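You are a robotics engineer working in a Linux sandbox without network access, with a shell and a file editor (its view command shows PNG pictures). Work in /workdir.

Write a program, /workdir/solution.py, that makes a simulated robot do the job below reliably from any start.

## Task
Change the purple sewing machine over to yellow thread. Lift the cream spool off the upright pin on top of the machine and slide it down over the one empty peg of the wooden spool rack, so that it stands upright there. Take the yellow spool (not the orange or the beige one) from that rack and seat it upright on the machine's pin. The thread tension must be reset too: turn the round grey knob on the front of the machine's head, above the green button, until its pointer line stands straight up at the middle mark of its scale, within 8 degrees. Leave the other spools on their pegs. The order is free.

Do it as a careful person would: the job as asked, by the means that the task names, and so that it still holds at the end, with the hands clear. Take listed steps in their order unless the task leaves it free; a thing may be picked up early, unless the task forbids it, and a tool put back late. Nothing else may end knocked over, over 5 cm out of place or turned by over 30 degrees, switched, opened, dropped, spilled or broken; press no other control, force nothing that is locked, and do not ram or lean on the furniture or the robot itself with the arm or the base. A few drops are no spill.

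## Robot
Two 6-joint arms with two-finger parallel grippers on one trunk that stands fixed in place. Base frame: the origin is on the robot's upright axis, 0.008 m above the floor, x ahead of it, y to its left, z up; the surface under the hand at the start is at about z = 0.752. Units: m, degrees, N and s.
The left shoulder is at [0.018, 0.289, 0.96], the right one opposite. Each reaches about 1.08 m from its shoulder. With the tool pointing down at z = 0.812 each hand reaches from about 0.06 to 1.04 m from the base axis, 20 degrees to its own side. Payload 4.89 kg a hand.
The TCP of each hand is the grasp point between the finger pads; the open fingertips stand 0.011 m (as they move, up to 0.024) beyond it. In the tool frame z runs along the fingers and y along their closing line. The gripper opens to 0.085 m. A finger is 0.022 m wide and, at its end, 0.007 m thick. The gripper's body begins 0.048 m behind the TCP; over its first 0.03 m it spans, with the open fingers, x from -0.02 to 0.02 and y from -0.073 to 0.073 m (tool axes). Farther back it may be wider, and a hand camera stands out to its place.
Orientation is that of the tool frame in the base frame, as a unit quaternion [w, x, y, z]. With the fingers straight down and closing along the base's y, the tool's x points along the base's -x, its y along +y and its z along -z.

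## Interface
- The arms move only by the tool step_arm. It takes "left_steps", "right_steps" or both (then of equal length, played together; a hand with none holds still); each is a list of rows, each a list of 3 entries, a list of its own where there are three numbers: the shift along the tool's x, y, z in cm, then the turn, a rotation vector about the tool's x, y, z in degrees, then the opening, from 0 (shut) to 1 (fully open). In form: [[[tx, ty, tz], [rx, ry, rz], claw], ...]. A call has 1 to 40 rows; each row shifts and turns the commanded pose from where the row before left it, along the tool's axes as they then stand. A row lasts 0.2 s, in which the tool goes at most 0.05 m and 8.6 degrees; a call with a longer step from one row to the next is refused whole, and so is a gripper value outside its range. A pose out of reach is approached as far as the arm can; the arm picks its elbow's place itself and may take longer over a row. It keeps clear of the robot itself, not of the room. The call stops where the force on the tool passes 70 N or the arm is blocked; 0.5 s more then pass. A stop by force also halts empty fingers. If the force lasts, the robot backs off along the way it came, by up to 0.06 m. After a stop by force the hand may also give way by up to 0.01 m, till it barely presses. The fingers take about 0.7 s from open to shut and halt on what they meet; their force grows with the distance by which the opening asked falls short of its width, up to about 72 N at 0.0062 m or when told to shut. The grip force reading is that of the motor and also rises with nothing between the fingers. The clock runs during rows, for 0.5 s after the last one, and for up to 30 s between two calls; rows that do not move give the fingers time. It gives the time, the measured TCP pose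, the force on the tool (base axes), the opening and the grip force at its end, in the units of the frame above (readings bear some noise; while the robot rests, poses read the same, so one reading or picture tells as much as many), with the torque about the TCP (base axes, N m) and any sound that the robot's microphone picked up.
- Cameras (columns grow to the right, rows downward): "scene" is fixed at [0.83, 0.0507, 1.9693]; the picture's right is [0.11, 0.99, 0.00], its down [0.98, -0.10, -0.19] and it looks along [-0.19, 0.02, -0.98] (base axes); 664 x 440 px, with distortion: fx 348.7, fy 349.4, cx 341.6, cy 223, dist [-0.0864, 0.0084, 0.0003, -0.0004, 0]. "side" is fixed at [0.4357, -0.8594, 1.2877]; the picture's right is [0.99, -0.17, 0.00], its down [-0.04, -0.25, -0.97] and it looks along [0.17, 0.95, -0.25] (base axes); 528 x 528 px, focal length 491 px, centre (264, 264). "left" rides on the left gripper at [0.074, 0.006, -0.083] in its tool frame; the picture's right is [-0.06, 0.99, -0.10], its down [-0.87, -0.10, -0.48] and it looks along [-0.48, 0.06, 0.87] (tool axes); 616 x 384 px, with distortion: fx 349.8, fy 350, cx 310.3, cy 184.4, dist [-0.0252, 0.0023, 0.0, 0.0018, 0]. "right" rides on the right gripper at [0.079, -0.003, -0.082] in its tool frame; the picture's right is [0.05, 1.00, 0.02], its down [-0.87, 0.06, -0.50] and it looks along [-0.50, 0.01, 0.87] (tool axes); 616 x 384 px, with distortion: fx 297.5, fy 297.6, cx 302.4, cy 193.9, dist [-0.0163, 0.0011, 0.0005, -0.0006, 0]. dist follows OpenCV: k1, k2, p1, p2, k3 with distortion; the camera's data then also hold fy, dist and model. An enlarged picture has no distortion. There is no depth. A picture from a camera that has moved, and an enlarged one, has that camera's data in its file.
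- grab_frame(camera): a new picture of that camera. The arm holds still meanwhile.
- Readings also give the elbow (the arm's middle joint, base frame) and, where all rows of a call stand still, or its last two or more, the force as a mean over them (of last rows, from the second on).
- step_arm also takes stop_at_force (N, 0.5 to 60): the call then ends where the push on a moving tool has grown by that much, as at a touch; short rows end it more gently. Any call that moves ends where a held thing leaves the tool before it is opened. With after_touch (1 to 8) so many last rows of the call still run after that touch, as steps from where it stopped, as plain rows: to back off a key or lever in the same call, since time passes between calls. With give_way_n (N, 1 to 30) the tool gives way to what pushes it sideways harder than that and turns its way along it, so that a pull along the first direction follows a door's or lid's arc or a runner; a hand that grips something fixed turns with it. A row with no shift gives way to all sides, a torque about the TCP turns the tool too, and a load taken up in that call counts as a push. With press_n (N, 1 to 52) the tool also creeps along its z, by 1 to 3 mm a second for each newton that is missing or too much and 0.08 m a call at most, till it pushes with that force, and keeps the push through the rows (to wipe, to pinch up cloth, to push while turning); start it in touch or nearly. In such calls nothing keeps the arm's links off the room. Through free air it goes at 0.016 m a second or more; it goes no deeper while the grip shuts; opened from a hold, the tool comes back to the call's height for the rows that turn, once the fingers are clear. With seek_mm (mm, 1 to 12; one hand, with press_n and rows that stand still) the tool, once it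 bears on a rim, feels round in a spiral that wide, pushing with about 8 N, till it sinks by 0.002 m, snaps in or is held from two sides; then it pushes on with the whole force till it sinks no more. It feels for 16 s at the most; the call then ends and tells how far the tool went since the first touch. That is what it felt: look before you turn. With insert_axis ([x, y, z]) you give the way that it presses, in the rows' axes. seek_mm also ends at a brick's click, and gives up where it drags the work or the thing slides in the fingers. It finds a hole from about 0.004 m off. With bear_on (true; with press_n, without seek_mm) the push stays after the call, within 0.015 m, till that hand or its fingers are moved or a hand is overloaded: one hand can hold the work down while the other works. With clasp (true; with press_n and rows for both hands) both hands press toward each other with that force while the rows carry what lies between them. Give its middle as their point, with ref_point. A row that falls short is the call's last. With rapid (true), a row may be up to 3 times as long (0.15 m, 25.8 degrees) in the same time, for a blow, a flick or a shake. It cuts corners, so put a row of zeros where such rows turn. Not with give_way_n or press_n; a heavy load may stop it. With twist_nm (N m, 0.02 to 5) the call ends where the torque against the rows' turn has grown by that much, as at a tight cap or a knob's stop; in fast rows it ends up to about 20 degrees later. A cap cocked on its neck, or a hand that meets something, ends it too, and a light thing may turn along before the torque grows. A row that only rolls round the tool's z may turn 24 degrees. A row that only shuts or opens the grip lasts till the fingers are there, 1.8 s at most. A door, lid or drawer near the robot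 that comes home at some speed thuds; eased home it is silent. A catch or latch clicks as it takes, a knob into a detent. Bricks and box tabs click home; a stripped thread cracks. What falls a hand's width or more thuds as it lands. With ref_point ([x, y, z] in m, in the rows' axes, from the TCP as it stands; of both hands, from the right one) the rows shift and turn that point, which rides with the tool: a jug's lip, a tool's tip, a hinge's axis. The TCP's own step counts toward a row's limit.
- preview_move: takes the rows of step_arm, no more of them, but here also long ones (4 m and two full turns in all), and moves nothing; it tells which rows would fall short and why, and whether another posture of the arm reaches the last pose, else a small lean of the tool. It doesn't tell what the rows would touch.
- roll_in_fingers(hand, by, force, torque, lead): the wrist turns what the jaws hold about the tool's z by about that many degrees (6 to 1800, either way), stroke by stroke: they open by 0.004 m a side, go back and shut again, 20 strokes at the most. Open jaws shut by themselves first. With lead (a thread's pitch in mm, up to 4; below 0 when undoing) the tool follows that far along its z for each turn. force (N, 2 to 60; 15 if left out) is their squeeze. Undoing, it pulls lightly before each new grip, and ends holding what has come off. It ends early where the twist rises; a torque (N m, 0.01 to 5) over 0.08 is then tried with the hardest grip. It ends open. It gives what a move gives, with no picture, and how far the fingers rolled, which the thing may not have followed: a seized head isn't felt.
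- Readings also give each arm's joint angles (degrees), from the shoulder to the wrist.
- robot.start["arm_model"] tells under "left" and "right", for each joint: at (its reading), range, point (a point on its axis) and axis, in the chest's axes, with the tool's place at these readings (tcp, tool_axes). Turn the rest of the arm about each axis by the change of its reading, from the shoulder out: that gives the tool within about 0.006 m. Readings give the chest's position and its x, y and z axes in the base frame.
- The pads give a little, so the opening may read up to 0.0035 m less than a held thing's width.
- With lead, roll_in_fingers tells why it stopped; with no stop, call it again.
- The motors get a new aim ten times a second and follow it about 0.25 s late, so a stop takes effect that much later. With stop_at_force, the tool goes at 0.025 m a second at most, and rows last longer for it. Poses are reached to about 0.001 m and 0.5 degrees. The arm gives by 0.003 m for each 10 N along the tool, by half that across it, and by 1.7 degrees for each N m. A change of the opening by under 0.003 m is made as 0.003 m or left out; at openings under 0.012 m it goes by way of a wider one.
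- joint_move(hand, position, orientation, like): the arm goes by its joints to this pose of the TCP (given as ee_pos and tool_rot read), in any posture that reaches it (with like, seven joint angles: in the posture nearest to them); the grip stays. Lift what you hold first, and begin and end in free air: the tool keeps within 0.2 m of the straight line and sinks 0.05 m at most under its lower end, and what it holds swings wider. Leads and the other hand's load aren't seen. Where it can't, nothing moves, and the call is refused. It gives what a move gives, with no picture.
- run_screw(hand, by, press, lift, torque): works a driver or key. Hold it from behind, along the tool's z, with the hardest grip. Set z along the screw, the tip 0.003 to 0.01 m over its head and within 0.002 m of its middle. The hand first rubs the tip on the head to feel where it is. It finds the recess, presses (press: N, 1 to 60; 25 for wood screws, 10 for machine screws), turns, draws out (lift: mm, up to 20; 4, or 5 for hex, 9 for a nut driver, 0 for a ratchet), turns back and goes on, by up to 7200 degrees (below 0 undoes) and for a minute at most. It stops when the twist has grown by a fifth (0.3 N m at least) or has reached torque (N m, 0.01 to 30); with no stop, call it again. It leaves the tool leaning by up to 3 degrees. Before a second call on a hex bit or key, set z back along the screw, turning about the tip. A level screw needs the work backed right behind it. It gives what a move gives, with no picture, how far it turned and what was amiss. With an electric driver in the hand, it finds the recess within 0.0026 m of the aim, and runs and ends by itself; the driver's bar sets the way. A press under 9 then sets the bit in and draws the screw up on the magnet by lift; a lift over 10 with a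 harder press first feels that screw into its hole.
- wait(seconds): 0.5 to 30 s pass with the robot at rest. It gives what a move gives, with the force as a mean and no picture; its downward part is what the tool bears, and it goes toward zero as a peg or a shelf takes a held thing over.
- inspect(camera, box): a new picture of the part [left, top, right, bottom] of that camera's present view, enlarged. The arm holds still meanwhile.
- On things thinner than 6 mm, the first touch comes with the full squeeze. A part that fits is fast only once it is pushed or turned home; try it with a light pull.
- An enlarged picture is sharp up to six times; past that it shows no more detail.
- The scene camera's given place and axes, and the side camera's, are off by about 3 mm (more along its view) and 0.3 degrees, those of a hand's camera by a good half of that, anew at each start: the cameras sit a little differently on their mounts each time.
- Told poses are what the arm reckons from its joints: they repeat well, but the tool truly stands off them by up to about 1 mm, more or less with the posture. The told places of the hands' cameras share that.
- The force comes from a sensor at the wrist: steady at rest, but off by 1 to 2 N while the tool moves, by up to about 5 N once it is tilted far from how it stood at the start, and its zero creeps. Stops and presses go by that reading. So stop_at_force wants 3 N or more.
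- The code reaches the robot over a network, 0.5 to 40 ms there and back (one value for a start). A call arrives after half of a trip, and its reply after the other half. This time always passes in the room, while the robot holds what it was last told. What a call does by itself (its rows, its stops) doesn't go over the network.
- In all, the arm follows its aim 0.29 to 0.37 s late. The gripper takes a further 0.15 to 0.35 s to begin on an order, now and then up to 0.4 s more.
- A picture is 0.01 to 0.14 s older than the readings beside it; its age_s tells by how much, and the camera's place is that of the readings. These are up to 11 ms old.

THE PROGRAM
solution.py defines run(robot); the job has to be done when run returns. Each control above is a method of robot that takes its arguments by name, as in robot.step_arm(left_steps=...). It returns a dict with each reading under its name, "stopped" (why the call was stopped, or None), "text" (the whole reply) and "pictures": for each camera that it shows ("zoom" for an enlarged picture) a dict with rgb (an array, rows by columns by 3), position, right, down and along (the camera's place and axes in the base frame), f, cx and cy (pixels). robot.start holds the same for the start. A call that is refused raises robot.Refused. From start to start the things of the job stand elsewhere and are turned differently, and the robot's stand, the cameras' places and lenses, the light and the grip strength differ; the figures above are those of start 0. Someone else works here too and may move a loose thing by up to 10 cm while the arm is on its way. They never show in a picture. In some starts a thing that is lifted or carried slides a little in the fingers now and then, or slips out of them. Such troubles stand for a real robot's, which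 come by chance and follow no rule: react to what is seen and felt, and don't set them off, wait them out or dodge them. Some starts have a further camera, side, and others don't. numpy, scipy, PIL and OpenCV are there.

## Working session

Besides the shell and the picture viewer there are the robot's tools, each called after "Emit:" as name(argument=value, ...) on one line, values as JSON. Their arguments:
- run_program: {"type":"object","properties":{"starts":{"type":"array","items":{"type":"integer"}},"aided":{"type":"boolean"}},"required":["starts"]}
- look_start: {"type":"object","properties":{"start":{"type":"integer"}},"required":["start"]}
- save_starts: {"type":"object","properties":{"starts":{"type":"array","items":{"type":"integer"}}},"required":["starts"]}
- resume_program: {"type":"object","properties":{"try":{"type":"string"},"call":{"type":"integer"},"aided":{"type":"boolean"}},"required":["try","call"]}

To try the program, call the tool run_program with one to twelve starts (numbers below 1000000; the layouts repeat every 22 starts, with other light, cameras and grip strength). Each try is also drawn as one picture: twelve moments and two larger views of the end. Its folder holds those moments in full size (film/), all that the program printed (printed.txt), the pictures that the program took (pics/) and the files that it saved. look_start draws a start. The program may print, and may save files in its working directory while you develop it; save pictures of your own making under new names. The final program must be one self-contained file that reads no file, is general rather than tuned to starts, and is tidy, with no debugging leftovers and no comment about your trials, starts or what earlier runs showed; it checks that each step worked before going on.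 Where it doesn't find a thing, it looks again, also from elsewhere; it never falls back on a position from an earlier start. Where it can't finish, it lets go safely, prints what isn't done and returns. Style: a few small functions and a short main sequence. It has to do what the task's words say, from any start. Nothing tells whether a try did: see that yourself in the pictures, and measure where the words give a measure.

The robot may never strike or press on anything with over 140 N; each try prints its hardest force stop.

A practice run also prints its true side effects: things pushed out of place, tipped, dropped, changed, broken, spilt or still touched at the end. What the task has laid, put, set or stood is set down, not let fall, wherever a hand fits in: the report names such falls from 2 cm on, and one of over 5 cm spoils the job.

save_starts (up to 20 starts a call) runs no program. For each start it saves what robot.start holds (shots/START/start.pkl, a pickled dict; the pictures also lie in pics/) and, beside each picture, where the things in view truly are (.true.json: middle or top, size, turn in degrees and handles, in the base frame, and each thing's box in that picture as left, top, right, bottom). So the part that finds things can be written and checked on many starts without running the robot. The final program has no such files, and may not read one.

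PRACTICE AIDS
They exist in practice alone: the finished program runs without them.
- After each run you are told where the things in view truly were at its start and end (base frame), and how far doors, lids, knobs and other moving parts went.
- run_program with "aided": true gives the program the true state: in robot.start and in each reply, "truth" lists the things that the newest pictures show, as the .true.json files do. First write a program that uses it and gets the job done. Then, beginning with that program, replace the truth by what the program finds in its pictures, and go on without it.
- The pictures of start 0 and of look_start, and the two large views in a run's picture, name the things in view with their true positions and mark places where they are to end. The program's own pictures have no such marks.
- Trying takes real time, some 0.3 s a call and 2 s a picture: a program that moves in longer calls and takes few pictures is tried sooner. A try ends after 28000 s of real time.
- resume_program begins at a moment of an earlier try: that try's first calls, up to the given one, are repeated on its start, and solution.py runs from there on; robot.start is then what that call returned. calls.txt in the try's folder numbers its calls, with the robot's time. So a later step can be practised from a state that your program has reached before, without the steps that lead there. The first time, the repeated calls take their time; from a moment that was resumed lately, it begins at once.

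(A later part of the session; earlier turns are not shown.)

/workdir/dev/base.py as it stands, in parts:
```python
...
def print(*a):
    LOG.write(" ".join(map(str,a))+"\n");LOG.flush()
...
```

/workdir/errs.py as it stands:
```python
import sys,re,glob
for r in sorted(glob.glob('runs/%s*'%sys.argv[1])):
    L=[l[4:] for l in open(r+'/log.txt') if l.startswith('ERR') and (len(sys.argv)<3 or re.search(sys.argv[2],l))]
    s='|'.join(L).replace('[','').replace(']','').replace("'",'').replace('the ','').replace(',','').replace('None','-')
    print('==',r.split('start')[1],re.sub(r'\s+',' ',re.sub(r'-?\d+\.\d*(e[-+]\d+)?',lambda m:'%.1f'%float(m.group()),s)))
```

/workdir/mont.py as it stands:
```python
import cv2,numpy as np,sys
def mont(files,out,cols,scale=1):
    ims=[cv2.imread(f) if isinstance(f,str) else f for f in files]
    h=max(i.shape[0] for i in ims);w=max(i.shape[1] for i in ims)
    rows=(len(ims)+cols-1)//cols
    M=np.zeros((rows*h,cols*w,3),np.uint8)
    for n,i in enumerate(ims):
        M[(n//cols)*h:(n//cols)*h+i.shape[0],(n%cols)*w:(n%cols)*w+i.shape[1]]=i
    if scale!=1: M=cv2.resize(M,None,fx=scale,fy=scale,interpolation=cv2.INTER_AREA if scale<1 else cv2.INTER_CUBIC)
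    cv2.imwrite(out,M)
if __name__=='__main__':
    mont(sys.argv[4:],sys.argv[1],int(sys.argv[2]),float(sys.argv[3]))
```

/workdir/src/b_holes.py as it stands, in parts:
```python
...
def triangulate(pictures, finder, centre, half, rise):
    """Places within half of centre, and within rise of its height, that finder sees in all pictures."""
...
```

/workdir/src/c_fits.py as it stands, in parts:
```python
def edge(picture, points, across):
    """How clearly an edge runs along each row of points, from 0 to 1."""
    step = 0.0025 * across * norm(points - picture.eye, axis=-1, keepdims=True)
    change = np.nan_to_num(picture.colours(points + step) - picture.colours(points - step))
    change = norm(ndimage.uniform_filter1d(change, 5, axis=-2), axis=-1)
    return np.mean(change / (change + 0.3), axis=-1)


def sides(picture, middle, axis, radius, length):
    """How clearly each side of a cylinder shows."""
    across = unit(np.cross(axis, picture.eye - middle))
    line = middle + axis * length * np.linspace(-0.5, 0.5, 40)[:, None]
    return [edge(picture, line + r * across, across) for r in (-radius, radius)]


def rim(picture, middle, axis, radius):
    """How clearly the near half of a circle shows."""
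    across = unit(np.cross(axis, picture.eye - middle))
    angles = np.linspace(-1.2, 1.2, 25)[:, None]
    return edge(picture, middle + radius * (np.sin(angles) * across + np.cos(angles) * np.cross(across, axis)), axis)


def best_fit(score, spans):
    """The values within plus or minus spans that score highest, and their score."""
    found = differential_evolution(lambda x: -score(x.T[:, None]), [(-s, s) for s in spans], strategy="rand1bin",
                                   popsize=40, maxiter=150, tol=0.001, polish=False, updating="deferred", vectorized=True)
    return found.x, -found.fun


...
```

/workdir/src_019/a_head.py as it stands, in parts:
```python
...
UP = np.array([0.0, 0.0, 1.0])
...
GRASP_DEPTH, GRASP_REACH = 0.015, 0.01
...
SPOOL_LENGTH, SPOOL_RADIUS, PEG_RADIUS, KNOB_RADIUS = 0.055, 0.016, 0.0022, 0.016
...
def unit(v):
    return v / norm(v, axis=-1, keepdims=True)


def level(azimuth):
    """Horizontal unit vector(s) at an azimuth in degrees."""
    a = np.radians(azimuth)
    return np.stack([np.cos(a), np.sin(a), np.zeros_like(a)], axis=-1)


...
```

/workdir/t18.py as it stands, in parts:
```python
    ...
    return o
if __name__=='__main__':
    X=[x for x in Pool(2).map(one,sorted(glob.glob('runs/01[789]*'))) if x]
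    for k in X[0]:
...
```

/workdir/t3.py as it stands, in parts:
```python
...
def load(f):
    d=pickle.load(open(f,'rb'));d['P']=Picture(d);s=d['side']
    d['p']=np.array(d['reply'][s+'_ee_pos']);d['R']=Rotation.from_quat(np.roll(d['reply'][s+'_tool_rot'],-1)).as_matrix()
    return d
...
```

Emit:
run_program(starts=[4400,4401,4402,4403,4404,4405,4406,4407,4408,4409,4410,4411])

```text
start 4400: the program ran to its end; ended at 218 s after 220 calls; force stops 0; side effects: none; picture: runs/022_start4400/film.png
truly, at the start (base frame, m): cream thread spool middle [0.994, 0.03, 1.025], turned -90.0 degrees; free rack peg top [0.428, 0.217, 0.763], turned -90.0 degrees; yellow thread spool middle [0.498, -0.13, 0.821], turned 65.0 degrees; spool pin top [0.994, 0.03, 0.998], turned -90.0 degrees; tension dial middle [0.937, 0.237, 0.94], turned to -38.0 degrees (shut -40.0, open 40.0); orange thread spool middle [0.498, -0.072, 0.821], turned -6.0 degrees; red thread spool middle [0.498, -0.014, 0.821], turned -43.0 degrees; pink thread spool middle [0.497, 0.044, 0.821], turned -80.0 degrees; brown thread spool middle [0.43, -0.073, 0.791], turned 95.0 degrees; green thread spool middle [0.43, -0.131, 0.791], turned 132.0 degrees; beige thread spool middle [0.43, -0.015, 0.791], turned 58.0 degrees; purple thread spool middle [0.497, 0.102, 0.821], turned -117.0 degrees; black thread spool middle [0.429, 0.043, 0.791], turned 21.0 degrees
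truly, at the end (base frame, m): cream thread spool middle [0.428, 0.218, 0.791], turned -128.0 degrees; yellow thread spool middle [0.993, 0.03, 1.025], turned 48.0 degrees; spool pin top [0.994, 0.03, 0.998], turned -90.0 degrees; tension dial middle [0.937, 0.237, 0.94], turned to 0.3 degrees (shut -40.0, open 40.0)
truly, parts that move: tension dial turns from -40 (shut) to 40 (open) degrees: -38 at the start, -38 to 0.3 on the way, 0.3 at the end; speed control slides from -32 (shut) to 32 (open) mm: 0 at the start, 0 to 0 on the way, 0 at the end; needle button slides from 0 (shut) to 3 (open) mm: -0 at the start, -0 to -0 on the way, -0 at the end; thread take-up slides from -2 (shut) to 36 (open) mm: -0 at the start, -0 to -0 on the way, -0 at the end; winder spindle turns from 0 (shut) to 360 (open) degrees: 0 at the start, 0 to 0 on the way, 0 at the end; bobbin winder lever turns from 0 (shut) to 35 (open) degrees: 0 at the start, 0 to 0 on the way, 0 at the end; reset button slides from 0 (shut) to 3 (open) mm: -0 at the start, -0 to -0 on the way, -0 at the end; needle light button slides from 0 (shut) to 3 (open) mm: -0 at the start, -0 to -0 on the way, -0 at the end

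start 4401: the program ran to its end; ended at 238 s after 184 calls; force stops 0; side effects: none; picture: runs/022_start4401/film.png
truly, at the start (base frame, m): cream thread spool middle [0.981, 0.039, 1.024], turned -87.0 degrees; free rack peg top [0.483, 0.159, 0.763], turned -84.0 degrees; yellow thread spool middle [0.589, -0.179, 0.82], turned -38.0 degrees; spool pin top [0.981, 0.039, 0.997], turned -87.0 degrees; tension dial middle [0.912, 0.243, 0.939], turned to -38.0 degrees (shut -40.0, open 40.0)
truly, at the end (base frame, m): cream thread spool middle [0.481, 0.159, 0.79], turned -72.0 degrees; free rack peg top [0.48, 0.159, 0.763], turned -83.0 degrees; yellow thread spool middle [0.98, 0.04, 1.024], turned 8.0 degrees; spool pin top [0.981, 0.039, 0.997], turned -87.0 degrees; tension dial middle [0.912, 0.243, 0.939], turned to -1.6 degrees (shut -40.0, open 40.0)
truly, parts that move: tension dial turns from -40 (shut) to 40 (open) degrees: -38 at the start, -38 to -1.6 on the way, -1.6 at the end; speed control slides from -32 (shut) to 32 (open) mm: 0 at the start, 0 to 0 on the way, 0 at the end; needle button slides from 0 (shut) to 3 (open) mm: -0 at the start, -0 to -0 on the way, -0 at the end; winder spindle turns from 0 (shut) to 360 (open) degrees: 0 at the start, 0 to 0 on the way, 0 at the end; thread take-up slides from -2 (shut) to 36 (open) mm: -0 at the start, -0 to -0 on the way, -0 at the end; bobbin winder lever turns from 0 (shut) to 35 (open) degrees: 0 at the start, 0 to 0 on the way, 0 at the end; hand wheel turns from 0 (shut) to 360 (open) degrees: 0 at the start, 0 to 0 on the way, 0 at the end; start-stop button slides from 0 (shut) to 3 (open) mm: -0 at the start, -0 to -0 on the way, -0 at the end

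start 4402: the program ran to its end; ended at 223 s after 179 calls; force stops 0; side effects: none; picture: runs/022_start4402/film.png
truly, at the start (base frame, m): cream thread spool middle [0.977, -0.012, 1.037], turned -84.0 degrees; free rack peg top [0.471, -0.02, 0.776], turned -81.0 degrees; yellow thread spool middle [0.591, -0.353, 0.833], turned -87.0 degrees; spool pin top [0.977, -0.012, 1.01], turned -84.0 degrees; tension dial middle [0.899, 0.188, 0.952], turned to -38.0 degrees (shut -40.0, open 40.0); orange thread spool middle [0.583, -0.296, 0.833], turned 3.0 degrees; red thread spool middle [0.574, -0.239, 0.833], turned -34.0 degrees; teal thread spool middle [0.538, -0.009, 0.833], turned 178.0 degrees; pink thread spool middle [0.565, -0.181, 0.833], turned -71.0 degrees; brown thread spool middle [0.515, -0.306, 0.803], turned 104.0 degrees; beige thread spool middle [0.506, -0.249, 0.803], turned 67.0 degrees; green thread spool middle [0.524, -0.364, 0.803], turned 141.0 degrees
truly, at the end (base frame, m): cream thread spool middle [0.472, -0.025, 0.803], turned -96.0 degrees; free rack peg top [0.473, -0.025, 0.776], turned -81.0 degrees; yellow thread spool middle [0.976, -0.013, 1.037], turned -77.0 degrees; spool pin top [0.977, -0.012, 1.01], turned -84.0 degrees; tension dial middle [0.899, 0.188, 0.952], turned to -2.2 degrees (shut -40.0, open 40.0); marker cap middle [0.63, 0.629, 0.768], turned -76.0 degrees; green thread spool middle [0.526, -0.369, 0.803], turned 141.0 degrees; fabric marker middle [0.683, 0.643, 0.769], turned -76.0 degrees
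truly, parts that move: tension dial turns from -40 (shut) to 40 (open) degrees: -38 at the start, -38.1 to -2.2 on the way, -2.2 at the end; speed control slides from -32 (shut) to 32 (open) mm: 0 at the start, 0 to 0 on the way, 0 at the end; needle button slides from 0 (shut) to 3 (open) mm: -0 at the start, -0 to -0 on the way, -0 at the end; winder spindle turns from 0 (shut) to 360 (open) degrees: 0 at the start, 0 to 0 on the way, 0 at the end; bobbin winder lever turns from 0 (shut) to 35 (open) degrees: 0 at the start, 0 to 0 on the way, 0 at the end; thread take-up slides from -2 (shut) to 36 (open) mm: -0 at the start, -0 to -0 on the way, -0 at the end; reset button slides from 0 (shut) to 3 (open) mm: -0 at the start, -0 to -0 on the way, -0 at the end; hand wheel turns from 0 (shut) to 360 (open) degrees: 0 at the start, 0 to 0 on the way, 0 at the end

start 4403: the program ran to its end; ended at 218 s after 207 calls; force stops 0; side effects: none; picture: runs/022_start4403/film.png
truly, at the start (base frame, m): cream thread spool middle [0.876, -0.09, 1.027], turned -95.0 degrees; free rack peg top [0.343, -0.036, 0.765], turned -81.0 degrees; yellow thread spool middle [0.463, -0.369, 0.823], turned 7.0 degrees; spool pin top [0.876, -0.09, 1.0], turned -95.0 degrees; tension dial middle [0.837, 0.121, 0.942], turned to -38.0 degrees (shut -40.0, open 40.0); orange thread spool middle [0.454, -0.312, 0.823], turned 3.0 degrees; red thread spool middle [0.446, -0.254, 0.823], turned -34.0 degrees; pink thread spool middle [0.437, -0.197, 0.823], turned -71.0 degrees; bobbin winder lever middle [0.838, -0.282, 1.01], turned to 0.0 degrees (shut 0.0, open 35.0); winder spindle middle [0.845, -0.248, 1.0], turned to 0.0 degrees (shut 0.0, open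 360.0); purple thread spool middle [0.428, -0.14, 0.823], turned -108.0 degrees
truly, at the end (base frame, m): cream thread spool middle [0.344, -0.036, 0.793], turned -109.0 degrees; free rack peg top [0.343, -0.036, 0.765], turned -81.0 degrees; yellow thread spool middle [0.875, -0.091, 1.027], turned -44.0 degrees; spool pin top [0.876, -0.09, 1.0], turned -95.0 degrees; tension dial middle [0.837, 0.121, 0.942], turned to -0.8 degrees (shut -40.0, open 40.0); spent reel middle [0.521, -0.589, 0.778], turned -119.0 degrees; spent reel middle [0.512, -0.612, 0.778], turned -119.0 degrees; scrap bowl middle [0.514, -0.6, 0.778], turned -119.0 degrees; marker cap middle [0.656, 0.605, 0.758], turned -87.0 degrees
truly, parts that move: tension dial turns from -40 (shut) to 40 (open) degrees: -38 at the start, -38 to -0.8 on the way, -0.8 at the end; bobbin winder lever turns from 0 (shut) to 35 (open) degrees: 0 at the start, 0 to 0 on the way, 0 at the end; winder spindle turns from 0 (shut) to 360 (open) degrees: 0 at the start, 0 to 0 on the way, 0 at the end; speed control slides from -32 (shut) to 32 (open) mm: 0 at the start, 0 to 0 on the way, 0 at the end; needle button slides from 0 (shut) to 3 (open) mm: -0 at the start, -0 to -0 on the way, -0 at the end; thread take-up slides from -2 (shut) to 36 (open) mm: -0 at the start, -0 to -0 on the way, -0 at the end; reset button slides from 0 (shut) to 3 (open) mm: -0 at the start, -0 to -0 on the way, -0 at the end; hand wheel turns from 0 (shut) to 360 (open) degrees: 0 at the start, 0 to 0 on the way, 0 at the end

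start 4404: the program ran to its end; ended at 213 s after 195 calls; force stops 0; side effects: none; picture: runs/022_start4404/film.png
truly, at the start (base frame, m): cream thread spool middle [0.888, -0.035, 1.032], turned -90.0 degrees; free rack peg top [0.416, 0.001, 0.771], turned -98.0 degrees; yellow thread spool middle [0.437, -0.353, 0.828], turned -91.0 degrees; spool pin top [0.888, -0.035, 1.005], turned -90.0 degrees; tension dial middle [0.83, 0.172, 0.947], turned to -38.0 degrees (shut -40.0, open 40.0); teal thread spool middle [0.484, -0.008, 0.828], turned 161.0 degrees; blue thread spool middle [0.476, -0.066, 0.828], turned -162.0 degrees
truly, at the end (base frame, m): cream thread spool middle [0.417, 0.002, 0.798], turned -119.0 degrees; free rack peg top [0.416, 0.001, 0.771], turned -98.0 degrees; yellow thread spool middle [0.886, -0.035, 1.032], turned 6.0 degrees; spool pin top [0.888, -0.035, 1.005], turned -90.0 degrees; tension dial middle [0.83, 0.172, 0.947], turned to -0.4 degrees (shut -40.0, open 40.0); spent reel middle [0.59, -0.584, 0.782], turned -36.0 degrees; scrap bowl middle [0.602, -0.593, 0.783], turned -36.0 degrees; spent reel middle [0.615, -0.597, 0.782], turned -36.0 degrees; marker cap middle [0.606, 0.637, 0.763], turned -82.0 degrees; fabric marker middle [0.661, 0.646, 0.764], turned -82.0 degrees
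truly, parts that move: tension dial turns from -40 (shut) to 40 (open) degrees: -38 at the start, -38 to -0.4 on the way, -0.4 at the end; speed control slides from -32 (shut) to 32 (open) mm: 0 at the start, 0 to 0 on the way, 0 at the end; needle button slides from 0 (shut) to 3 (open) mm: -0 at the start, -0 to -0 on the way, -0 at the end; thread take-up slides from -2 (shut) to 36 (open) mm: -0 at the start, -0 to -0 on the way, -0 at the end; winder spindle turns from 0 (shut) to 360 (open) degrees: 0 at the start, 0 to 0 on the way, 0 at the end; bobbin winder lever turns from 0 (shut) to 35 (open) degrees: 0 at the start, 0 to 0 on the way, 0 at the end; reset button slides from 0 (shut) to 3 (open) mm: -0 at the start, -0 to -0 on the way, -0 at the end; needle light button slides from 0 (shut) to 3 (open) mm: -0 at the start, -0 to -0 on the way, -0 at the end

start 4405: the program ran to its end; ended at 222 s after 182 calls; force stops 0; side effects: none; picture: runs/022_start4405/film.png
truly, at the start (base frame, m): cream thread spool middle [0.953, 0.05, 1.039], turned -90.0 degrees; free rack peg top [0.479, 0.085, 0.778], turned -95.0 degrees; yellow thread spool middle [0.514, -0.268, 0.835], turned 20.0 degrees; spool pin top [0.953, 0.05, 1.012], turned -90.0 degrees; tension dial middle [0.894, 0.257, 0.954], turned to -38.0 degrees (shut -40.0, open 40.0); red thread spool middle [0.525, -0.152, 0.835], turned -48.0 degrees; pink thread spool middle [0.53, -0.095, 0.835], turned -85.0 degrees; orange thread spool middle [0.519, -0.21, 0.835], turned -11.0 degrees; purple thread spool middle [0.536, -0.037, 0.835], turned -122.0 degrees; beige thread spool middle [0.457, -0.146, 0.805], turned 53.0 degrees; black thread spool middle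 [0.462, -0.088, 0.805], turned 16.0 degrees; brown thread spool middle [0.452, -0.204, 0.805], turned 90.0 degrees; blue thread spool middle [0.541, 0.021, 0.835], turned -159.0 degrees; grey thread spool middle [0.468, -0.031, 0.805], turned -21.0 degrees; green thread spool middle [0.446, -0.262, 0.805], turned 127.0 degrees; spool rack middle [0.496, -0.092, 0.807], turned -95.0 degrees
truly, at the end (base frame, m): cream thread spool middle [0.478, 0.085, 0.805], turned -81.0 degrees; free rack peg top [0.479, 0.085, 0.778], turned -95.0 degrees; yellow thread spool middle [0.953, 0.05, 1.039], turned 8.0 degrees; spool pin top [0.953, 0.05, 1.012], turned -90.0 degrees; tension dial middle [0.894, 0.257, 0.954], turned to -0.3 degrees (shut -40.0, open 40.0)
truly, parts that move: tension dial turns from -40 (shut) to 40 (open) degrees: -38 at the start, -38 to -0.3 on the way, -0.3 at the end; speed control slides from -32 (shut) to 32 (open) mm: 0 at the start, 0 to 0 on the way, 0 at the end; needle button slides from 0 (shut) to 3 (open) mm: -0 at the start, -0 to -0 on the way, -0 at the end; winder spindle turns from 0 (shut) to 360 (open) degrees: 0 at the start, 0 to 0 on the way, 0 at the end; thread take-up slides from -2 (shut) to 36 (open) mm: -0 at the start, -0 to -0 on the way, -0 at the end; bobbin winder lever turns from 0 (shut) to 35 (open) degrees: 0 at the start, 0 to 0 on the way, 0 at the end; start-stop button slides from 0 (shut) to 3 (open) mm: -0 at the start, -0 to -0 on the way, -0 at the end; presser foot lever turns from 0 (shut) to 50 (open) degrees: -0 at the start, -0 to -0 on the way, -0 at the end

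start 4406: the program ran to its end; ended at 212 s after 203 calls; force stops 0; side effects: none; picture: runs/022_start4406/film.png
truly, at the start (base frame, m): cream thread spool middle [0.874, -0.085, 1.031], turned -92.0 degrees; free rack peg top [0.412, -0.039, 0.77], turned -97.0 degrees; yellow thread spool middle [0.439, -0.393, 0.827], turned 86.0 degrees; spool pin top [0.874, -0.085, 1.004], turned -92.0 degrees; tension dial middle [0.823, 0.124, 0.946], turned to -38.0 degrees (shut -40.0, open 40.0); teal thread spool middle [0.48, -0.047, 0.827], turned 162.0 degrees; blue thread spool middle [0.473, -0.105, 0.827], turned -161.0 degrees
truly, at the end (base frame, m): cream thread spool middle [0.412, -0.039, 0.797], turned -111.0 degrees; free rack peg top [0.412, -0.039, 0.77], turned -97.0 degrees; yellow thread spool middle [0.873, -0.085, 1.031], turned 53.0 degrees; spool pin top [0.874, -0.085, 1.004], turned -92.0 degrees; tension dial middle [0.823, 0.124, 0.946], turned to -1.3 degrees (shut -40.0, open 40.0); spent reel middle [0.534, -0.584, 0.781], turned -91.0 degrees; scrap bowl middle [0.531, -0.571, 0.785], turned -91.0 degrees; spent reel middle [0.531, -0.557, 0.781], turned -91.0 degrees; marker cap middle [0.614, 0.597, 0.762], turned -84.0 degrees; fabric marker middle [0.67, 0.603, 0.763], turned -84.0 degrees; orange thread spool middle [0.446, -0.335, 0.827], turned -13.0 degrees
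truly, parts that move: tension dial turns from -40 (shut) to 40 (open) degrees: -38 at the start, -38 to -1.3 on the way, -1.3 at the end; speed control slides from -32 (shut) to 32 (open) mm: 0 at the start, 0 to 0 on the way, 0 at the end; needle button slides from 0 (shut) to 3 (open) mm: -0 at the start, -0 to -0 on the way, -0 at the end; thread take-up slides from -2 (shut) to 36 (open) mm: -0 at the start, -0 to -0 on the way, -0 at the end; winder spindle turns from 0 (shut) to 360 (open) degrees: 0 at the start, 0 to 0 on the way, 0 at the end; bobbin winder lever turns from 0 (shut) to 35 (open) degrees: 0 at the start, 0 to 0 on the way, 0 at the end; hand wheel turns from 0 (shut) to 360 (open) degrees: 0 at the start, 0 to 0 on the way, 0 at the end; reset button slides from 0 (shut) to 3 (open) mm: -0 at the start, -0 to -0 on the way, -0 at the end

start 4407: the program ran to its end; ended at 239 s after 209 calls; force stops 0; side effects: none; picture: runs/022_start4407/film.png
truly, at the start (base frame, m): cream thread spool middle [0.964, 0.088, 1.038], turned -86.0 degrees; free rack peg top [0.487, 0.39, 0.776], turned -95.0 degrees; yellow thread spool middle [0.525, 0.037, 0.834], turned 33.0 degrees; spool pin top [0.964, 0.088, 1.011], turned -86.0 degrees; tension dial middle [0.892, 0.29, 0.953], turned to -38.0 degrees (shut -40.0, open 40.0)
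truly, at the end (base frame, m): cream thread spool middle [0.488, 0.393, 0.804], turned -67.0 degrees; free rack peg top [0.488, 0.393, 0.776], turned -95.0 degrees; yellow thread spool middle [0.964, 0.088, 1.038], turned 13.0 degrees; spool pin top [0.964, 0.088, 1.011], turned -86.0 degrees; tension dial middle [0.892, 0.29, 0.953], turned to 1.1 degrees (shut -40.0, open 40.0); teal thread spool middle [0.555, 0.387, 0.834], turned 164.0 degrees; blue thread spool middle [0.551, 0.329, 0.834], turned -159.0 degrees; marker cap middle [0.636, 0.739, 0.769], turned -78.0 degrees
truly, parts that move: tension dial turns from -40 (shut) to 40 (open) degrees: -38 at the start, -38 to 1.1 on the way, 1.1 at the end; speed control slides from -32 (shut) to 32 (open) mm: 0 at the start, 0 to 0 on the way, 0 at the end; needle button slides from 0 (shut) to 3 (open) mm: -0 at the start, -0 to -0 on the way, -0 at the end; winder spindle turns from 0 (shut) to 360 (open) degrees: 0 at the start, 0 to 0 on the way, 0 at the end; bobbin winder lever turns from 0 (shut) to 35 (open) degrees: 0 at the start, 0 to 0 on the way, 0 at the end; thread take-up slides from -2 (shut) to 36 (open) mm: -0 at the start, -0 to -0 on the way, -0 at the end; reset button slides from 0 (shut) to 3 (open) mm: -0 at the start, -0 to -0 on the way, -0 at the end; hand wheel turns from 0 (shut) to 360 (open) degrees: 0 at the start, 0 to 0 on the way, 0 at the end

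start 4408: the program ran to its end; ended at 208 s after 217 calls; force stops 0; side effects: none; picture: runs/022_start4408/film.png
truly, at the start (base frame, m): cream thread spool middle [0.97, -0.134, 1.034], turned -97.0 degrees; free rack peg top [0.471, -0.054, 0.773], turned -90.0 degrees; yellow thread spool middle [0.54, -0.402, 0.83], turned 10.0 degrees; spool pin top [0.97, -0.134, 1.007], turned -97.0 degrees; tension dial middle [0.939, 0.078, 0.949], turned to -38.0 degrees (shut -40.0, open 40.0); teal thread spool middle [0.539, -0.054, 0.83], turned 169.0 degrees
truly, at the end (base frame, m): cream thread spool middle [0.471, -0.055, 0.8], turned -105.0 degrees; free rack peg top [0.471, -0.055, 0.773], turned -90.0 degrees; yellow thread spool middle [0.969, -0.134, 1.034], turned 25.0 degrees; spool pin top [0.97, -0.134, 1.007], turned -97.0 degrees; tension dial middle [0.939, 0.078, 0.949], turned to -0.6 degrees (shut -40.0, open 40.0); spent reel middle [0.615, -0.59, 0.784], turned -149.0 degrees; scrap bowl middle [0.624, -0.58, 0.785], turned -149.0 degrees; spent reel middle [0.636, -0.573, 0.784], turned -149.0 degrees; green thread spool middle [0.473, -0.403, 0.8], turned 132.0 degrees; orange thread spool middle [0.54, -0.344, 0.83], turned -6.0 degrees
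truly, parts that move: tension dial turns from -40 (shut) to 40 (open) degrees: -38 at the start, -38 to -0.6 on the way, -0.6 at the end; speed control slides from -32 (shut) to 32 (open) mm: 0 at the start, 0 to 0 on the way, 0 at the end; needle button slides from 0 (shut) to 3 (open) mm: -0 at the start, -0 to -0 on the way, -0 at the end; winder spindle turns from 0 (shut) to 360 (open) degrees: 0 at the start, 0 to 0 on the way, 0 at the end; bobbin winder lever turns from 0 (shut) to 35 (open) degrees: 0 at the start, 0 to 0 on the way, 0 at the end; thread take-up slides from -2 (shut) to 36 (open) mm: -0 at the start, -0 to -0 on the way, -0 at the end; hand wheel turns from 0 (shut) to 360 (open) degrees: 0 at the start, 0 to 0 on the way, 0 at the end; needle light button slides from 0 (shut) to 3 (open) mm: -0 at the start, -0 to -0 on the way, -0 at the end

start 4409: the program ran to its end; ended at 215 s after 253 calls; force stops 0; side effects: none; picture: runs/022_start4409/film.png
truly, at the start (base frame, m): cream thread spool middle [0.88, 0.126, 1.042], turned -83.0 degrees; free rack peg top [0.326, 0.389, 0.78], turned -73.0 degrees; yellow thread spool middle [0.495, 0.077, 0.838], turned 128.0 degrees; spool pin top [0.88, 0.126, 1.014], turned -83.0 degrees; tension dial middle [0.798, 0.325, 0.956], turned to -38.0 degrees (shut -40.0, open 40.0)
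truly, at the end (base frame, m): cream thread spool middle [0.326, 0.389, 0.808], turned 7.0 degrees; free rack peg top [0.326, 0.389, 0.78], turned -73.0 degrees; yellow thread spool middle [0.88, 0.127, 1.042], turned 102.0 degrees; spool pin top [0.88, 0.126, 1.014], turned -83.0 degrees; tension dial middle [0.798, 0.325, 0.956], turned to -1.6 degrees (shut -40.0, open 40.0); teal thread spool middle [0.39, 0.409, 0.838], turned -174.0 degrees; blue thread spool middle [0.408, 0.354, 0.838], turned -137.0 degrees; marker cap middle [0.521, 0.761, 0.773], turned -75.0 degrees; fabric marker middle [0.574, 0.776, 0.773], turned -75.0 degrees
truly, parts that move: tension dial turns from -40 (shut) to 40 (open) degrees: -38 at the start, -38 to -1.6 on the way, -1.6 at the end; speed control slides from -32 (shut) to 32 (open) mm: 0 at the start, 0 to 0 on the way, 0 at the end; needle button slides from 0 (shut) to 3 (open) mm: -0 at the start, -0 to -0 on the way, -0 at the end; thread take-up slides from -2 (shut) to 36 (open) mm: -0 at the start, -0 to -0 on the way, -0 at the end; winder spindle turns from 0 (shut) to 360 (open) degrees: 0 at the start, 0 to 0 on the way, 0 at the end; bobbin winder lever turns from 0 (shut) to 35 (open) degrees: 0 at the start, 0 to 0 on the way, 0 at the end; reset button slides from 0 (shut) to 3 (open) mm: -0 at the start, -0 to -0 on the way, -0 at the end; needle light button slides from 0 (shut) to 3 (open) mm: -0 at the start, -0 to -0 on the way, -0 at the end

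start 4410: the program ran to its end; ended at 210 s after 190 calls; force stops 0; side effects: none; picture: runs/022_start4410/film.png
truly, at the start (base frame, m): cream thread spool middle [0.874, 0.141, 1.025], turned -84.0 degrees; free rack peg top [0.343, 0.145, 0.764], turned -72.0 degrees; yellow thread spool middle [0.514, -0.166, 0.821], turned 69.0 degrees; spool pin top [0.874, 0.141, 0.998], turned -84.0 degrees; tension dial middle [0.794, 0.34, 0.94], turned to -38.0 degrees (shut -40.0, open 40.0)
truly, at the end (base frame, m): cream thread spool middle [0.344, 0.144, 0.791], turned -57.0 degrees; free rack peg top [0.344, 0.145, 0.764], turned -72.0 degrees; yellow thread spool middle [0.874, 0.141, 1.025], turned 93.0 degrees; spool pin top [0.874, 0.141, 0.998], turned -84.0 degrees; tension dial middle [0.794, 0.34, 0.94], turned to -1.7 degrees (shut -40.0, open 40.0)
truly, parts that move: tension dial turns from -40 (shut) to 40 (open) degrees: -38 at the start, -38 to -1.7 on the way, -1.7 at the end; speed control slides from -32 (shut) to 32 (open) mm: 0 at the start, 0 to 0 on the way, 0 at the end; needle button slides from 0 (shut) to 3 (open) mm: -0 at the start, -0 to -0 on the way, -0 at the end; thread take-up slides from -2 (shut) to 36 (open) mm: -0 at the start, -0 to -0 on the way, -0 at the end; winder spindle turns from 0 (shut) to 360 (open) degrees: 0 at the start, 0 to 0 on the way, 0 at the end; bobbin winder lever turns from 0 (shut) to 35 (open) degrees: 0 at the start, 0 to 0 on the way, 0 at the end; hand wheel turns from 0 (shut) to 360 (open) degrees: 0 at the start, 0 to 0 on the way, 0 at the end; reset button slides from 0 (shut) to 3 (open) mm: -0 at the start, -0 to -0 on the way, -0 at the end

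start 4411: the program ran to its end; ended at 232 s after 228 calls; force stops 0; side effects: none; picture: runs/022_start4411/film.png
truly, at the start (base frame, m): cream thread spool middle [1.003, 0.155, 1.036], turned -85.0 degrees; free rack peg top [0.426, 0.303, 0.774], turned -86.0 degrees; yellow thread spool middle [0.518, -0.039, 0.832], turned -48.0 degrees; spool pin top [1.003, 0.155, 1.008], turned -85.0 degrees; tension dial middle [0.928, 0.356, 0.95], turned to -38.0 degrees (shut -40.0, open 40.0); orange thread spool middle [0.514, 0.019, 0.832], turned -2.0 degrees; green thread spool middle [0.451, -0.044, 0.802], turned 136.0 degrees; brown thread spool middle [0.446, 0.014, 0.802], turned 99.0 degrees; red thread spool middle [0.51, 0.076, 0.832], turned -39.0 degrees; beige thread spool middle [0.442, 0.071, 0.802], turned 62.0 degrees
truly, at the end (base frame, m): cream thread spool middle [0.426, 0.302, 0.802], turned 2.0 degrees; free rack peg top [0.426, 0.303, 0.774], turned -86.0 degrees; yellow thread spool middle [1.003, 0.155, 1.036], turned 15.0 degrees; spool pin top [1.003, 0.155, 1.008], turned -85.0 degrees; tension dial middle [0.928, 0.356, 0.95], turned to 0.9 degrees (shut -40.0, open 40.0)
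truly, parts that move: tension dial turns from -40 (shut) to 40 (open) degrees: -38 at the start, -38 to 0.9 on the way, 0.9 at the end; speed control slides from -32 (shut) to 32 (open) mm: 0 at the start, 0 to 0 on the way, 0 at the end; needle button slides from 0 (shut) to 3 (open) mm: -0 at the start, -0 to -0 on the way, -0 at the end; winder spindle turns from 0 (shut) to 360 (open) degrees: 0 at the start, 0 to 0 on the way, 0 at the end; bobbin winder lever turns from 0 (shut) to 35 (open) degrees: 0 at the start, 0 to 0 on the way, 0 at the end; thread take-up slides from -2 (shut) to 36 (open) mm: -0 at the start, -0 to -0 on the way, -0 at the end; reset button slides from 0 (shut) to 3 (open) mm: -0 at the start, -0 to -0 on the way, -0 at the end; hand wheel turns from 0 (shut) to 360 (open) degrees: 0 at the start, 0 to 0 on the way, 0 at the end
```

```bash
cd /workdir && python - <<'E'
import json,glob,collections
S=collections.defaultdict(collections.Counter)
for f in glob.glob('shots/*/pics/*scene*.true.json')+glob.glob('shots/*/*scene*.true.json'):
    d=json.load(open(f)); d=d['things'] if isinstance(d,dict) else d
    for t in d:
        if t['name'] in('cream thread spool','yellow thread spool','tension dial','spool rack','sewing machine'): S[t['name']][str(t.get('size'))]+=1
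for k,v in S.items(): print(k,v.most_common(5))
E
python errs.py 022 '^ERR (pinch|touch)' | tr '\n' ' '; echo; python errs.py 022 '^ERR (hand|left|seek|push)' | cut -c1-220; for r in runs/022*; do grep -h "gap 0.029" $r/log.txt | grep -o "gap [0-9.]*" | uniq | awk '{printf "%s ",$2*10000}'; echo -n "| "; done
```

```text
cream thread spool [('[0.032, 0.032, 0.055]', 68)]
yellow thread spool [('[0.032, 0.032, 0.055]', 68)]
tension dial [('None', 68)]
spool rack [('[0.43, 0.13, 0.082]', 1)]
== 4400 touch -6.5 |pinch -12.8 32.3  == 4401 touch -5.6 |pinch -11.6 32.3  == 4402 touch -2.5 |pinch -8.5 32.3  == 4403 touch -5.3 |pinch -11.8 32.4  == 4404 touch -5.5 |pinch -12.2 32.4  == 4405 touch -6.4 |pinch -12.7 32.5  == 4406 touch -5.1 |pinch -11.5 32.5  == 4407 touch -4.8 |pinch -11.6 32.4 |touch -4.9 |pinch -11.4 32.4  == 4408 touch -5.7 |pinch -12.4 32.4  == 4409 touch -6.1 |pinch -13.0 32.3  == 4410 touch -5.3 |pinch -11.5 32.3  == 4411 touch -6.3 |pinch -12.2 32.4 |touch -6.7 |pinch -13.0 32.4  
== 4400 hand -0.7 0.1 0.1 tilt 0.4 q 6.0 |left 1.1 -1.2 0.2 |hand 0.6 0.2 -0.3 tilt 0.3 q 6.7 |left 0.4 -0.7 0.2 
== 4401 hand -6.9 1.2 0.2 tilt -6.4 q 4.7 |left 44.7 -0.3 -0.2 |seek 4.4 -7.8 0.1 |hand -2.5 0.9 -0.1 tilt -4.7 q 5.9 |left 3.3 0.6 0.4 
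== 4402 hand 0.5 -2.0 -1.2 tilt 1.7 q 5.9 |left 38.5 -1.4 0.0 |seek -0.8 -2.4 -5.0 |hand 0.9 -1.6 -0.3 tilt 1.0 q 6.3 |left 1.2 -0.9 -0.0 
== 4403 hand -0.7 -1.5 -0.6 tilt 1.1 q 6.1 |left 39.3 0.6 0.3 |seek -0.7 -0.1 0.0 |hand -0.3 -1.2 -0.8 tilt 0.4 q 7.0 |left 0.1 -1.5 0.3 
== 4404 hand 1.5 -1.4 -1.6 tilt 2.5 q 6.0 |left -1.1 -0.7 0.2 |hand -0.1 -1.3 0.9 tilt 1.0 q 6.5 |left -0.2 -0.7 0.1 
== 4405 hand -0.3 1.1 0.8 tilt 1.9 q 5.0 |left -1.5 -0.7 0.1 |hand -3.6 1.0 1.5 tilt -7.9 q 4.9 |left 5.8 1.0 -0.3 |push -0.7 
== 4406 hand 1.2 0.5 -1.4 tilt 1.7 q 5.8 |left -2.8 -0.7 0.7 |hand 1.0 -0.0 -1.2 tilt 0.6 q 6.3 |left -1.1 -0.5 -0.4 
== 4407 hand -2.4 4.8 -0.0 tilt -5.2 q 5.0 |left -0.9 0.9 -0.0 |hand 2.3 4.3 -2.1 tilt 2.4 q 6.5 |left -0.1 -0.8 -0.7 
== 4408 hand -0.1 -1.9 1.0 tilt 0.2 q 6.2 |left 1.1 -0.2 0.5 |hand 0.7 -1.7 -0.9 tilt 0.5 q 7.1 |left 9.1 -0.5 -0.3 |push 0.3 
== 4409 hand 1.4 0.1 -0.4 tilt 1.7 q 5.4 |left 1.7 -0.0 -0.6 |hand -2.7 -0.0 0.1 tilt -3.5 q 5.0 |left 15.4 -0.2 0.1 |push -2.5 
== 4410 hand -2.8 0.1 -1.2 tilt -4.9 q 5.5 |left -1.8 -0.0 -0.4 |hand 0.7 -0.9 -1.2 tilt 0.9 q 6.7 |left -0.2 -0.9 -0.5 
== 4411 hand -0.1 1.9 -0.9 tilt 2.3 q 5.6 |left 0.8 -1.5 -0.0 |hand -0.2 1.8 -0.7 tilt 0.0 q 6.5 |left 23.7 -0.2 0.6 |push -0.7 
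| 297 | | 296 | | 297 | | 295 | | 297 | 296 299 | 297 | 
```

```bash
cd /workdir && cat > t22.py <<'E'
from t3 import *
for pre in ('018','019','022'):
  o=[]
  for r in sorted(glob.glob('runs/%s*'%pre)):
    fs=sorted(glob.glob(r+'/*_held_*.pkl'))
    g=[]
    for f in fs:
        d=pickle.load(open(f,'rb'));s=d['side'];g.append('%d/%d'%(round(d['reply'][s+'_finger_gap']*1e4),d['reply'][s+'_finger_force']))
    o.append(','.join(g))
  print(' '.join(o))
import collections
print(collections.Counter(f.split('/')[1][:3] for f in glob.glob('runs/0*/*_held_*.pkl') if pickle.load(open(f,'rb'))['truth']))
E
python t22.py
```

```text
296/79,296/79,296/74 297/80,297/80 312/73,320/74 297/73,297/66 303/21,313/23 300/26,295/27 300/63,304/62 296/39,296/34 303/19,300/16 300/43 299/39,313/40 300/56,296/58,296/58
300/42,309/44 295/88,295/88 304/36,319/37 296/44,300/44 304/72,308/66 301/60,312/62 297/26,297/23 295/17,321/19 296/79,316/79 300/28,307/28 297/87,307/89 296/88,299/88
300/54,304/54 297/76,297/76 313/37,320/35 296/41,312/42 302/63,313/65 297/69,297/73 305/75,316/76 295/77,301/71 301/46,308/44 300/88,297/85 296/44,303/44 303/48,297/50
Counter({'009': 62, '017': 10, '008': 10})
```

```bash
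cd /workdir && cat > t23.py <<'E'
from t18 import *
def outline(picture, middle, axis, radius, length):
    rims = [rim(picture, middle + height * length * axis, axis, share * radius)
            for height, share in ((0.495, 1), (0.455, 1), (-0.455, 0.87), (-0.455, 1), (-0.495, 1))]
    thread = sides(picture, middle, axis, 0.945 * radius, 0.8 * length)
    return 0.7 * np.mean(rims, axis=0) + 0.3 * np.mean(thread, axis=0)
RING=level(np.arange(0,360,8))
def sizeA(pictures, top):
    def score(x):
        radius, length = SPOOL_RADIUS*(1+x[...,:1]), SPOOL_LENGTH*(1+x[...,1:])
        return np.mean([outline(p, top-length/2*UP, UP, radius, length) for p in pictures],axis=0)
    return best_fit(score,(0.12,0.12))[0]
def sizeB(pictures, top):
    def score(x):
        radius, length = SPOOL_RADIUS*(1+x[...,:1]), SPOOL_LENGTH*(1+x[...,1:2])
        t=top+x[...,2:]
        return np.mean([edge(p,t+radius*RING,RING)+np.mean(sides(p,t-length/2*UP,UP,0.945*radius,0.8*length),axis=0)+rim(p,t-length*UP,UP,radius)+rim(p,t-0.96*length*UP,UP,0.9*radius) for p in pictures],axis=0)
    return best_fit(score,(0.12,0.12,0.001,0.001,0.001))[0][:2]
def two(r):
    G=lambda t:[load(f)['P'] for f in sorted(glob.glob(r+'/*_'+t+'_*.pkl'))]
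    aim=lambda p,d:p.eye+d*np.array([0,-0.28,1])@p.axes
    o=[]
    for i in range(2):
        P=G('spool')[3*i:3*i+3];t=triangulate(P,spool_ends,aim(P[1],0.24)+0.025*UP,0.022,0.012)[0]
        o+=[*sizeA(P,t),*sizeB(P,t)]
    return o
if __name__=='__main__':
    X=np.array(Pool(2).map(two,sorted(glob.glob('runs/019*')+glob.glob('runs/022*'))))*100
    for n,v in zip('cAr cAl cBr cBl yAr yAl yBr yBl'.split(),X.T): print(n,np.sort(v)[[0,1,len(v)//2,-2,-1]],'sd %.2f'%v.std())
E
time python t23.py 2>&1 | tail -12
```

```text
cAr [-3.8 -3.7 -2.4 -1.2 -0.4] sd 0.82
cAl [ 0.9  1.2  1.6 12.  12. ] sd 2.89
cBr [-2.3 -2.1 -0.8 -0.   0.8] sd 0.66
cBl [-2.2 -1.2  8.8 11.9 12. ] sd 5.66
yAr [-3.2 -2.2 -1.4 -0.3  0.6] sd 0.73
yAl [-7.5 -3.6  1.4  1.7  1.8] sd 2.09
yBr [-2.4 -2.2 -0.8  0.2  1.1] sd 0.70
yBl [-4.  -3.9 -2.8 -1.  -0.9] sd 0.79
real	0m36.480s
user	1m10.541s
sys	0m0.577s
```

```bash
cd /workdir && cat > t24.py <<'E'
from t18 import *
RING=level(np.arange(0,360,8))
def size(pictures, top, w, sp):
    def score(x):
        radius = SPOOL_RADIUS*(1+x[...,:1])
        t=top+x[...,1:]
        return np.mean([edge(p,t+radius*RING,RING)+w*np.mean(sides(p,t-SPOOL_LENGTH/2*UP,UP,0.945*radius,0.7*SPOOL_LENGTH),axis=0) for p in pictures],axis=0)
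    return best_fit(score,(0.2,sp,sp,sp))[0][0]
def two(r):
    G=lambda t:[load(f)['P'] for f in sorted(glob.glob(r+'/*_'+t+'_*.pkl'))]
    aim=lambda p,d:p.eye+d*np.array([0,-0.28,1])@p.axes
    o=[]
    if len(G('spool'))<6: return
    for i in range(2):
        P=G('spool')[3*i:3*i+3];t=triangulate(P,spool_ends,aim(P[1],0.24)+0.025*UP,0.022,0.012)[0]
        o+=[size(P,t,w,sp) for w,sp in ((0,0.001),(1,0.001),(1,1e-6),(100,0.001))]
    return o
if __name__=='__main__':
    X=np.array([x for x in Pool(2).map(two,sorted(glob.glob('runs/01[789]*')+glob.glob('runs/022*'))) if x])*100
    for v in X.T: print(np.sort(v)[[0,1,len(v)//2,-2,-1]],'sd %.2f'%v.std())
E
time python t24.py 2>&1 | tail -12
```

```text
[-1.6 -1.2 -0.1  0.8  0.9] sd 0.60
[-2.2 -2.1 -0.7  0.2  0.4] sd 0.59
[-1.8 -1.3 -0.5  0.5  0.7] sd 0.47
[-2.8 -2.7 -1.3 -0.   0.1] sd 0.69
[-1.2 -0.7  0.5  2.1  3.4] sd 0.89
[-2.5 -2.3 -0.5  0.3  2.1] sd 0.78
[-2.  -1.8 -0.3  0.7  1.1] sd 0.60
[-3.7 -3.1 -1.6 -0.6 -0.5] sd 0.74
real	0m55.425s
user	1m40.955s
sys	0m0.339s
```

```bash
cd /workdir && ls -la dev | awk '{print $5,$8,$9}' | tr '\n' ';'; cat dev/e7.py | head -40; cat > t25.py <<'E'
from t18 import *
def fit(picture, middle, axis, hinge, R, L, free, pen):
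    def pose(x):
        return middle + x[..., :3] @ [np.cross(hinge, axis), hinge, axis], unit(axis + x[..., 3:4] * np.cross(hinge, axis)), L*(1+x[...,4:])
    def score(x):
        centre, up, l = pose(x)
        rims = [rim(picture, centre + height * l * up, up, radius * R)
                for height, radius in ((0.495, 1), (0.455, 1), (-0.455, 0.87), (-0.455, 1), (-0.495, 1))]
        thread = sides(picture, centre, up, 0.945 * R, 0.8 * l)
        return 0.7 * np.mean(rims, axis=0) + 0.3 * np.mean(thread, axis=0) - 0.08 * abs(x[:, 0, 3]) - pen*abs(x[:,0,4])
    x, clarity = best_fit(score, (0.014, 0.008, 0.014, 0.4, free))
    c,u,l=pose(x)
    return c-l/2*u,u
def two(f):
    d=load(f);R=d['R'];pitch=np.degrees(-np.arcsin(R[2,2]))
    mid=d['p']+GRASP_REACH*R[:,2]+(GRASP_DEPTH-SPOOL_LENGTH/2)*UP
    fw=np.cross(R[:,1],UP)
    e0,u0=fit(d['P'],mid,UP,R[:,1],0.016,0.055,1e-6,0)
    o=[]
    for L,free,pen in ((1,1e-6,0),(1.05,1e-6,0),(0.95,1e-6,0),(1,0.08,0.3),(1.05,0.08,0.3),(0.95,0.08,0.3)):
        e,u=fit(d['P'],mid,UP,R[:,1],0.016,0.055*L,free,pen);o.append((e-e0)@fw*1e3)
    return o
if __name__=='__main__':
    X=np.array(Pool(2).map(two,sorted(glob.glob('runs/019*/*_held_*')+glob.glob('runs/022*/*_held_*'))))
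    for v in X.T: print(np.sort(v)[[0,1,4,len(v)//2,-5,-2,-1]],'sd %.2f'%v.std())
E
time python t25.py 2>&1 | tail
```

```text
  ;4096 17:47 .;4096 18:15 ..;3039 16:00 base.py;1128 15:53 e1.py;2997 15:56 e2.py;960 16:00 e3.py;1574 16:01 e4.py;3231 16:18 e5.py;1087 17:02 e6.py;799 17:10 e7.py;518 17:47 f1.py;64 17:47 f2.py;2562 16:18 wrap.py;
def run(robot):
    arms = Arm(robot, "left"), Arm(robot, "right")
    for a in arms: a.park()
    def code(arm, top, az, pitch):
        site = Site(np.array(top), [])
        w = arm.reaches(*[holding(site.top + h * UP, az, pitch) for h in (0.075, -0.015)])
        if not w: return "."
        for c, extra in (("A", 7), ("B", 15)):
            if arm.reaches(*close_views(arm, site, az, pitch + extra)): return c
        return "w"
    for x in (0.30, 0.33, 0.36):
        for y in (0.27, 0.33, 0.39, 0.45):
            log("ERR", int(x * 100), int(y * 100), "L", *["".join(code(arms[0], [x, y, 0.83], az, pitch) for az in range(-120, 121, 15)) for pitch in (50, 58)],
                "R", *["".join(code(arms[1], [x, y, 0.83], az, pitch) for az in range(-15, 121, 15)) for pitch in (50, 58)])
[-0.1 -0.1 -0.1 -0.   0.1  0.1  0.1] sd 0.04
[-2.5 -2.4  0.4  4.1  5.   5.1  6.7] sd 2.23
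[-5.7 -5.2 -5.  -4.2 -0.3  0.3  1.6] sd 2.11
[-1.2 -0.6 -0.3 -0.   0.5  0.7  2.8] sd 0.52
[-1.2 -0.9 -0.5  0.6  1.6  1.9  5. ] sd 0.98
[-2.5 -2.2 -1.6 -0.4  0.5  0.9  1.4] sd 0.83
real	3m26.512s
user	6m44.067s
sys	0m3.010s
```

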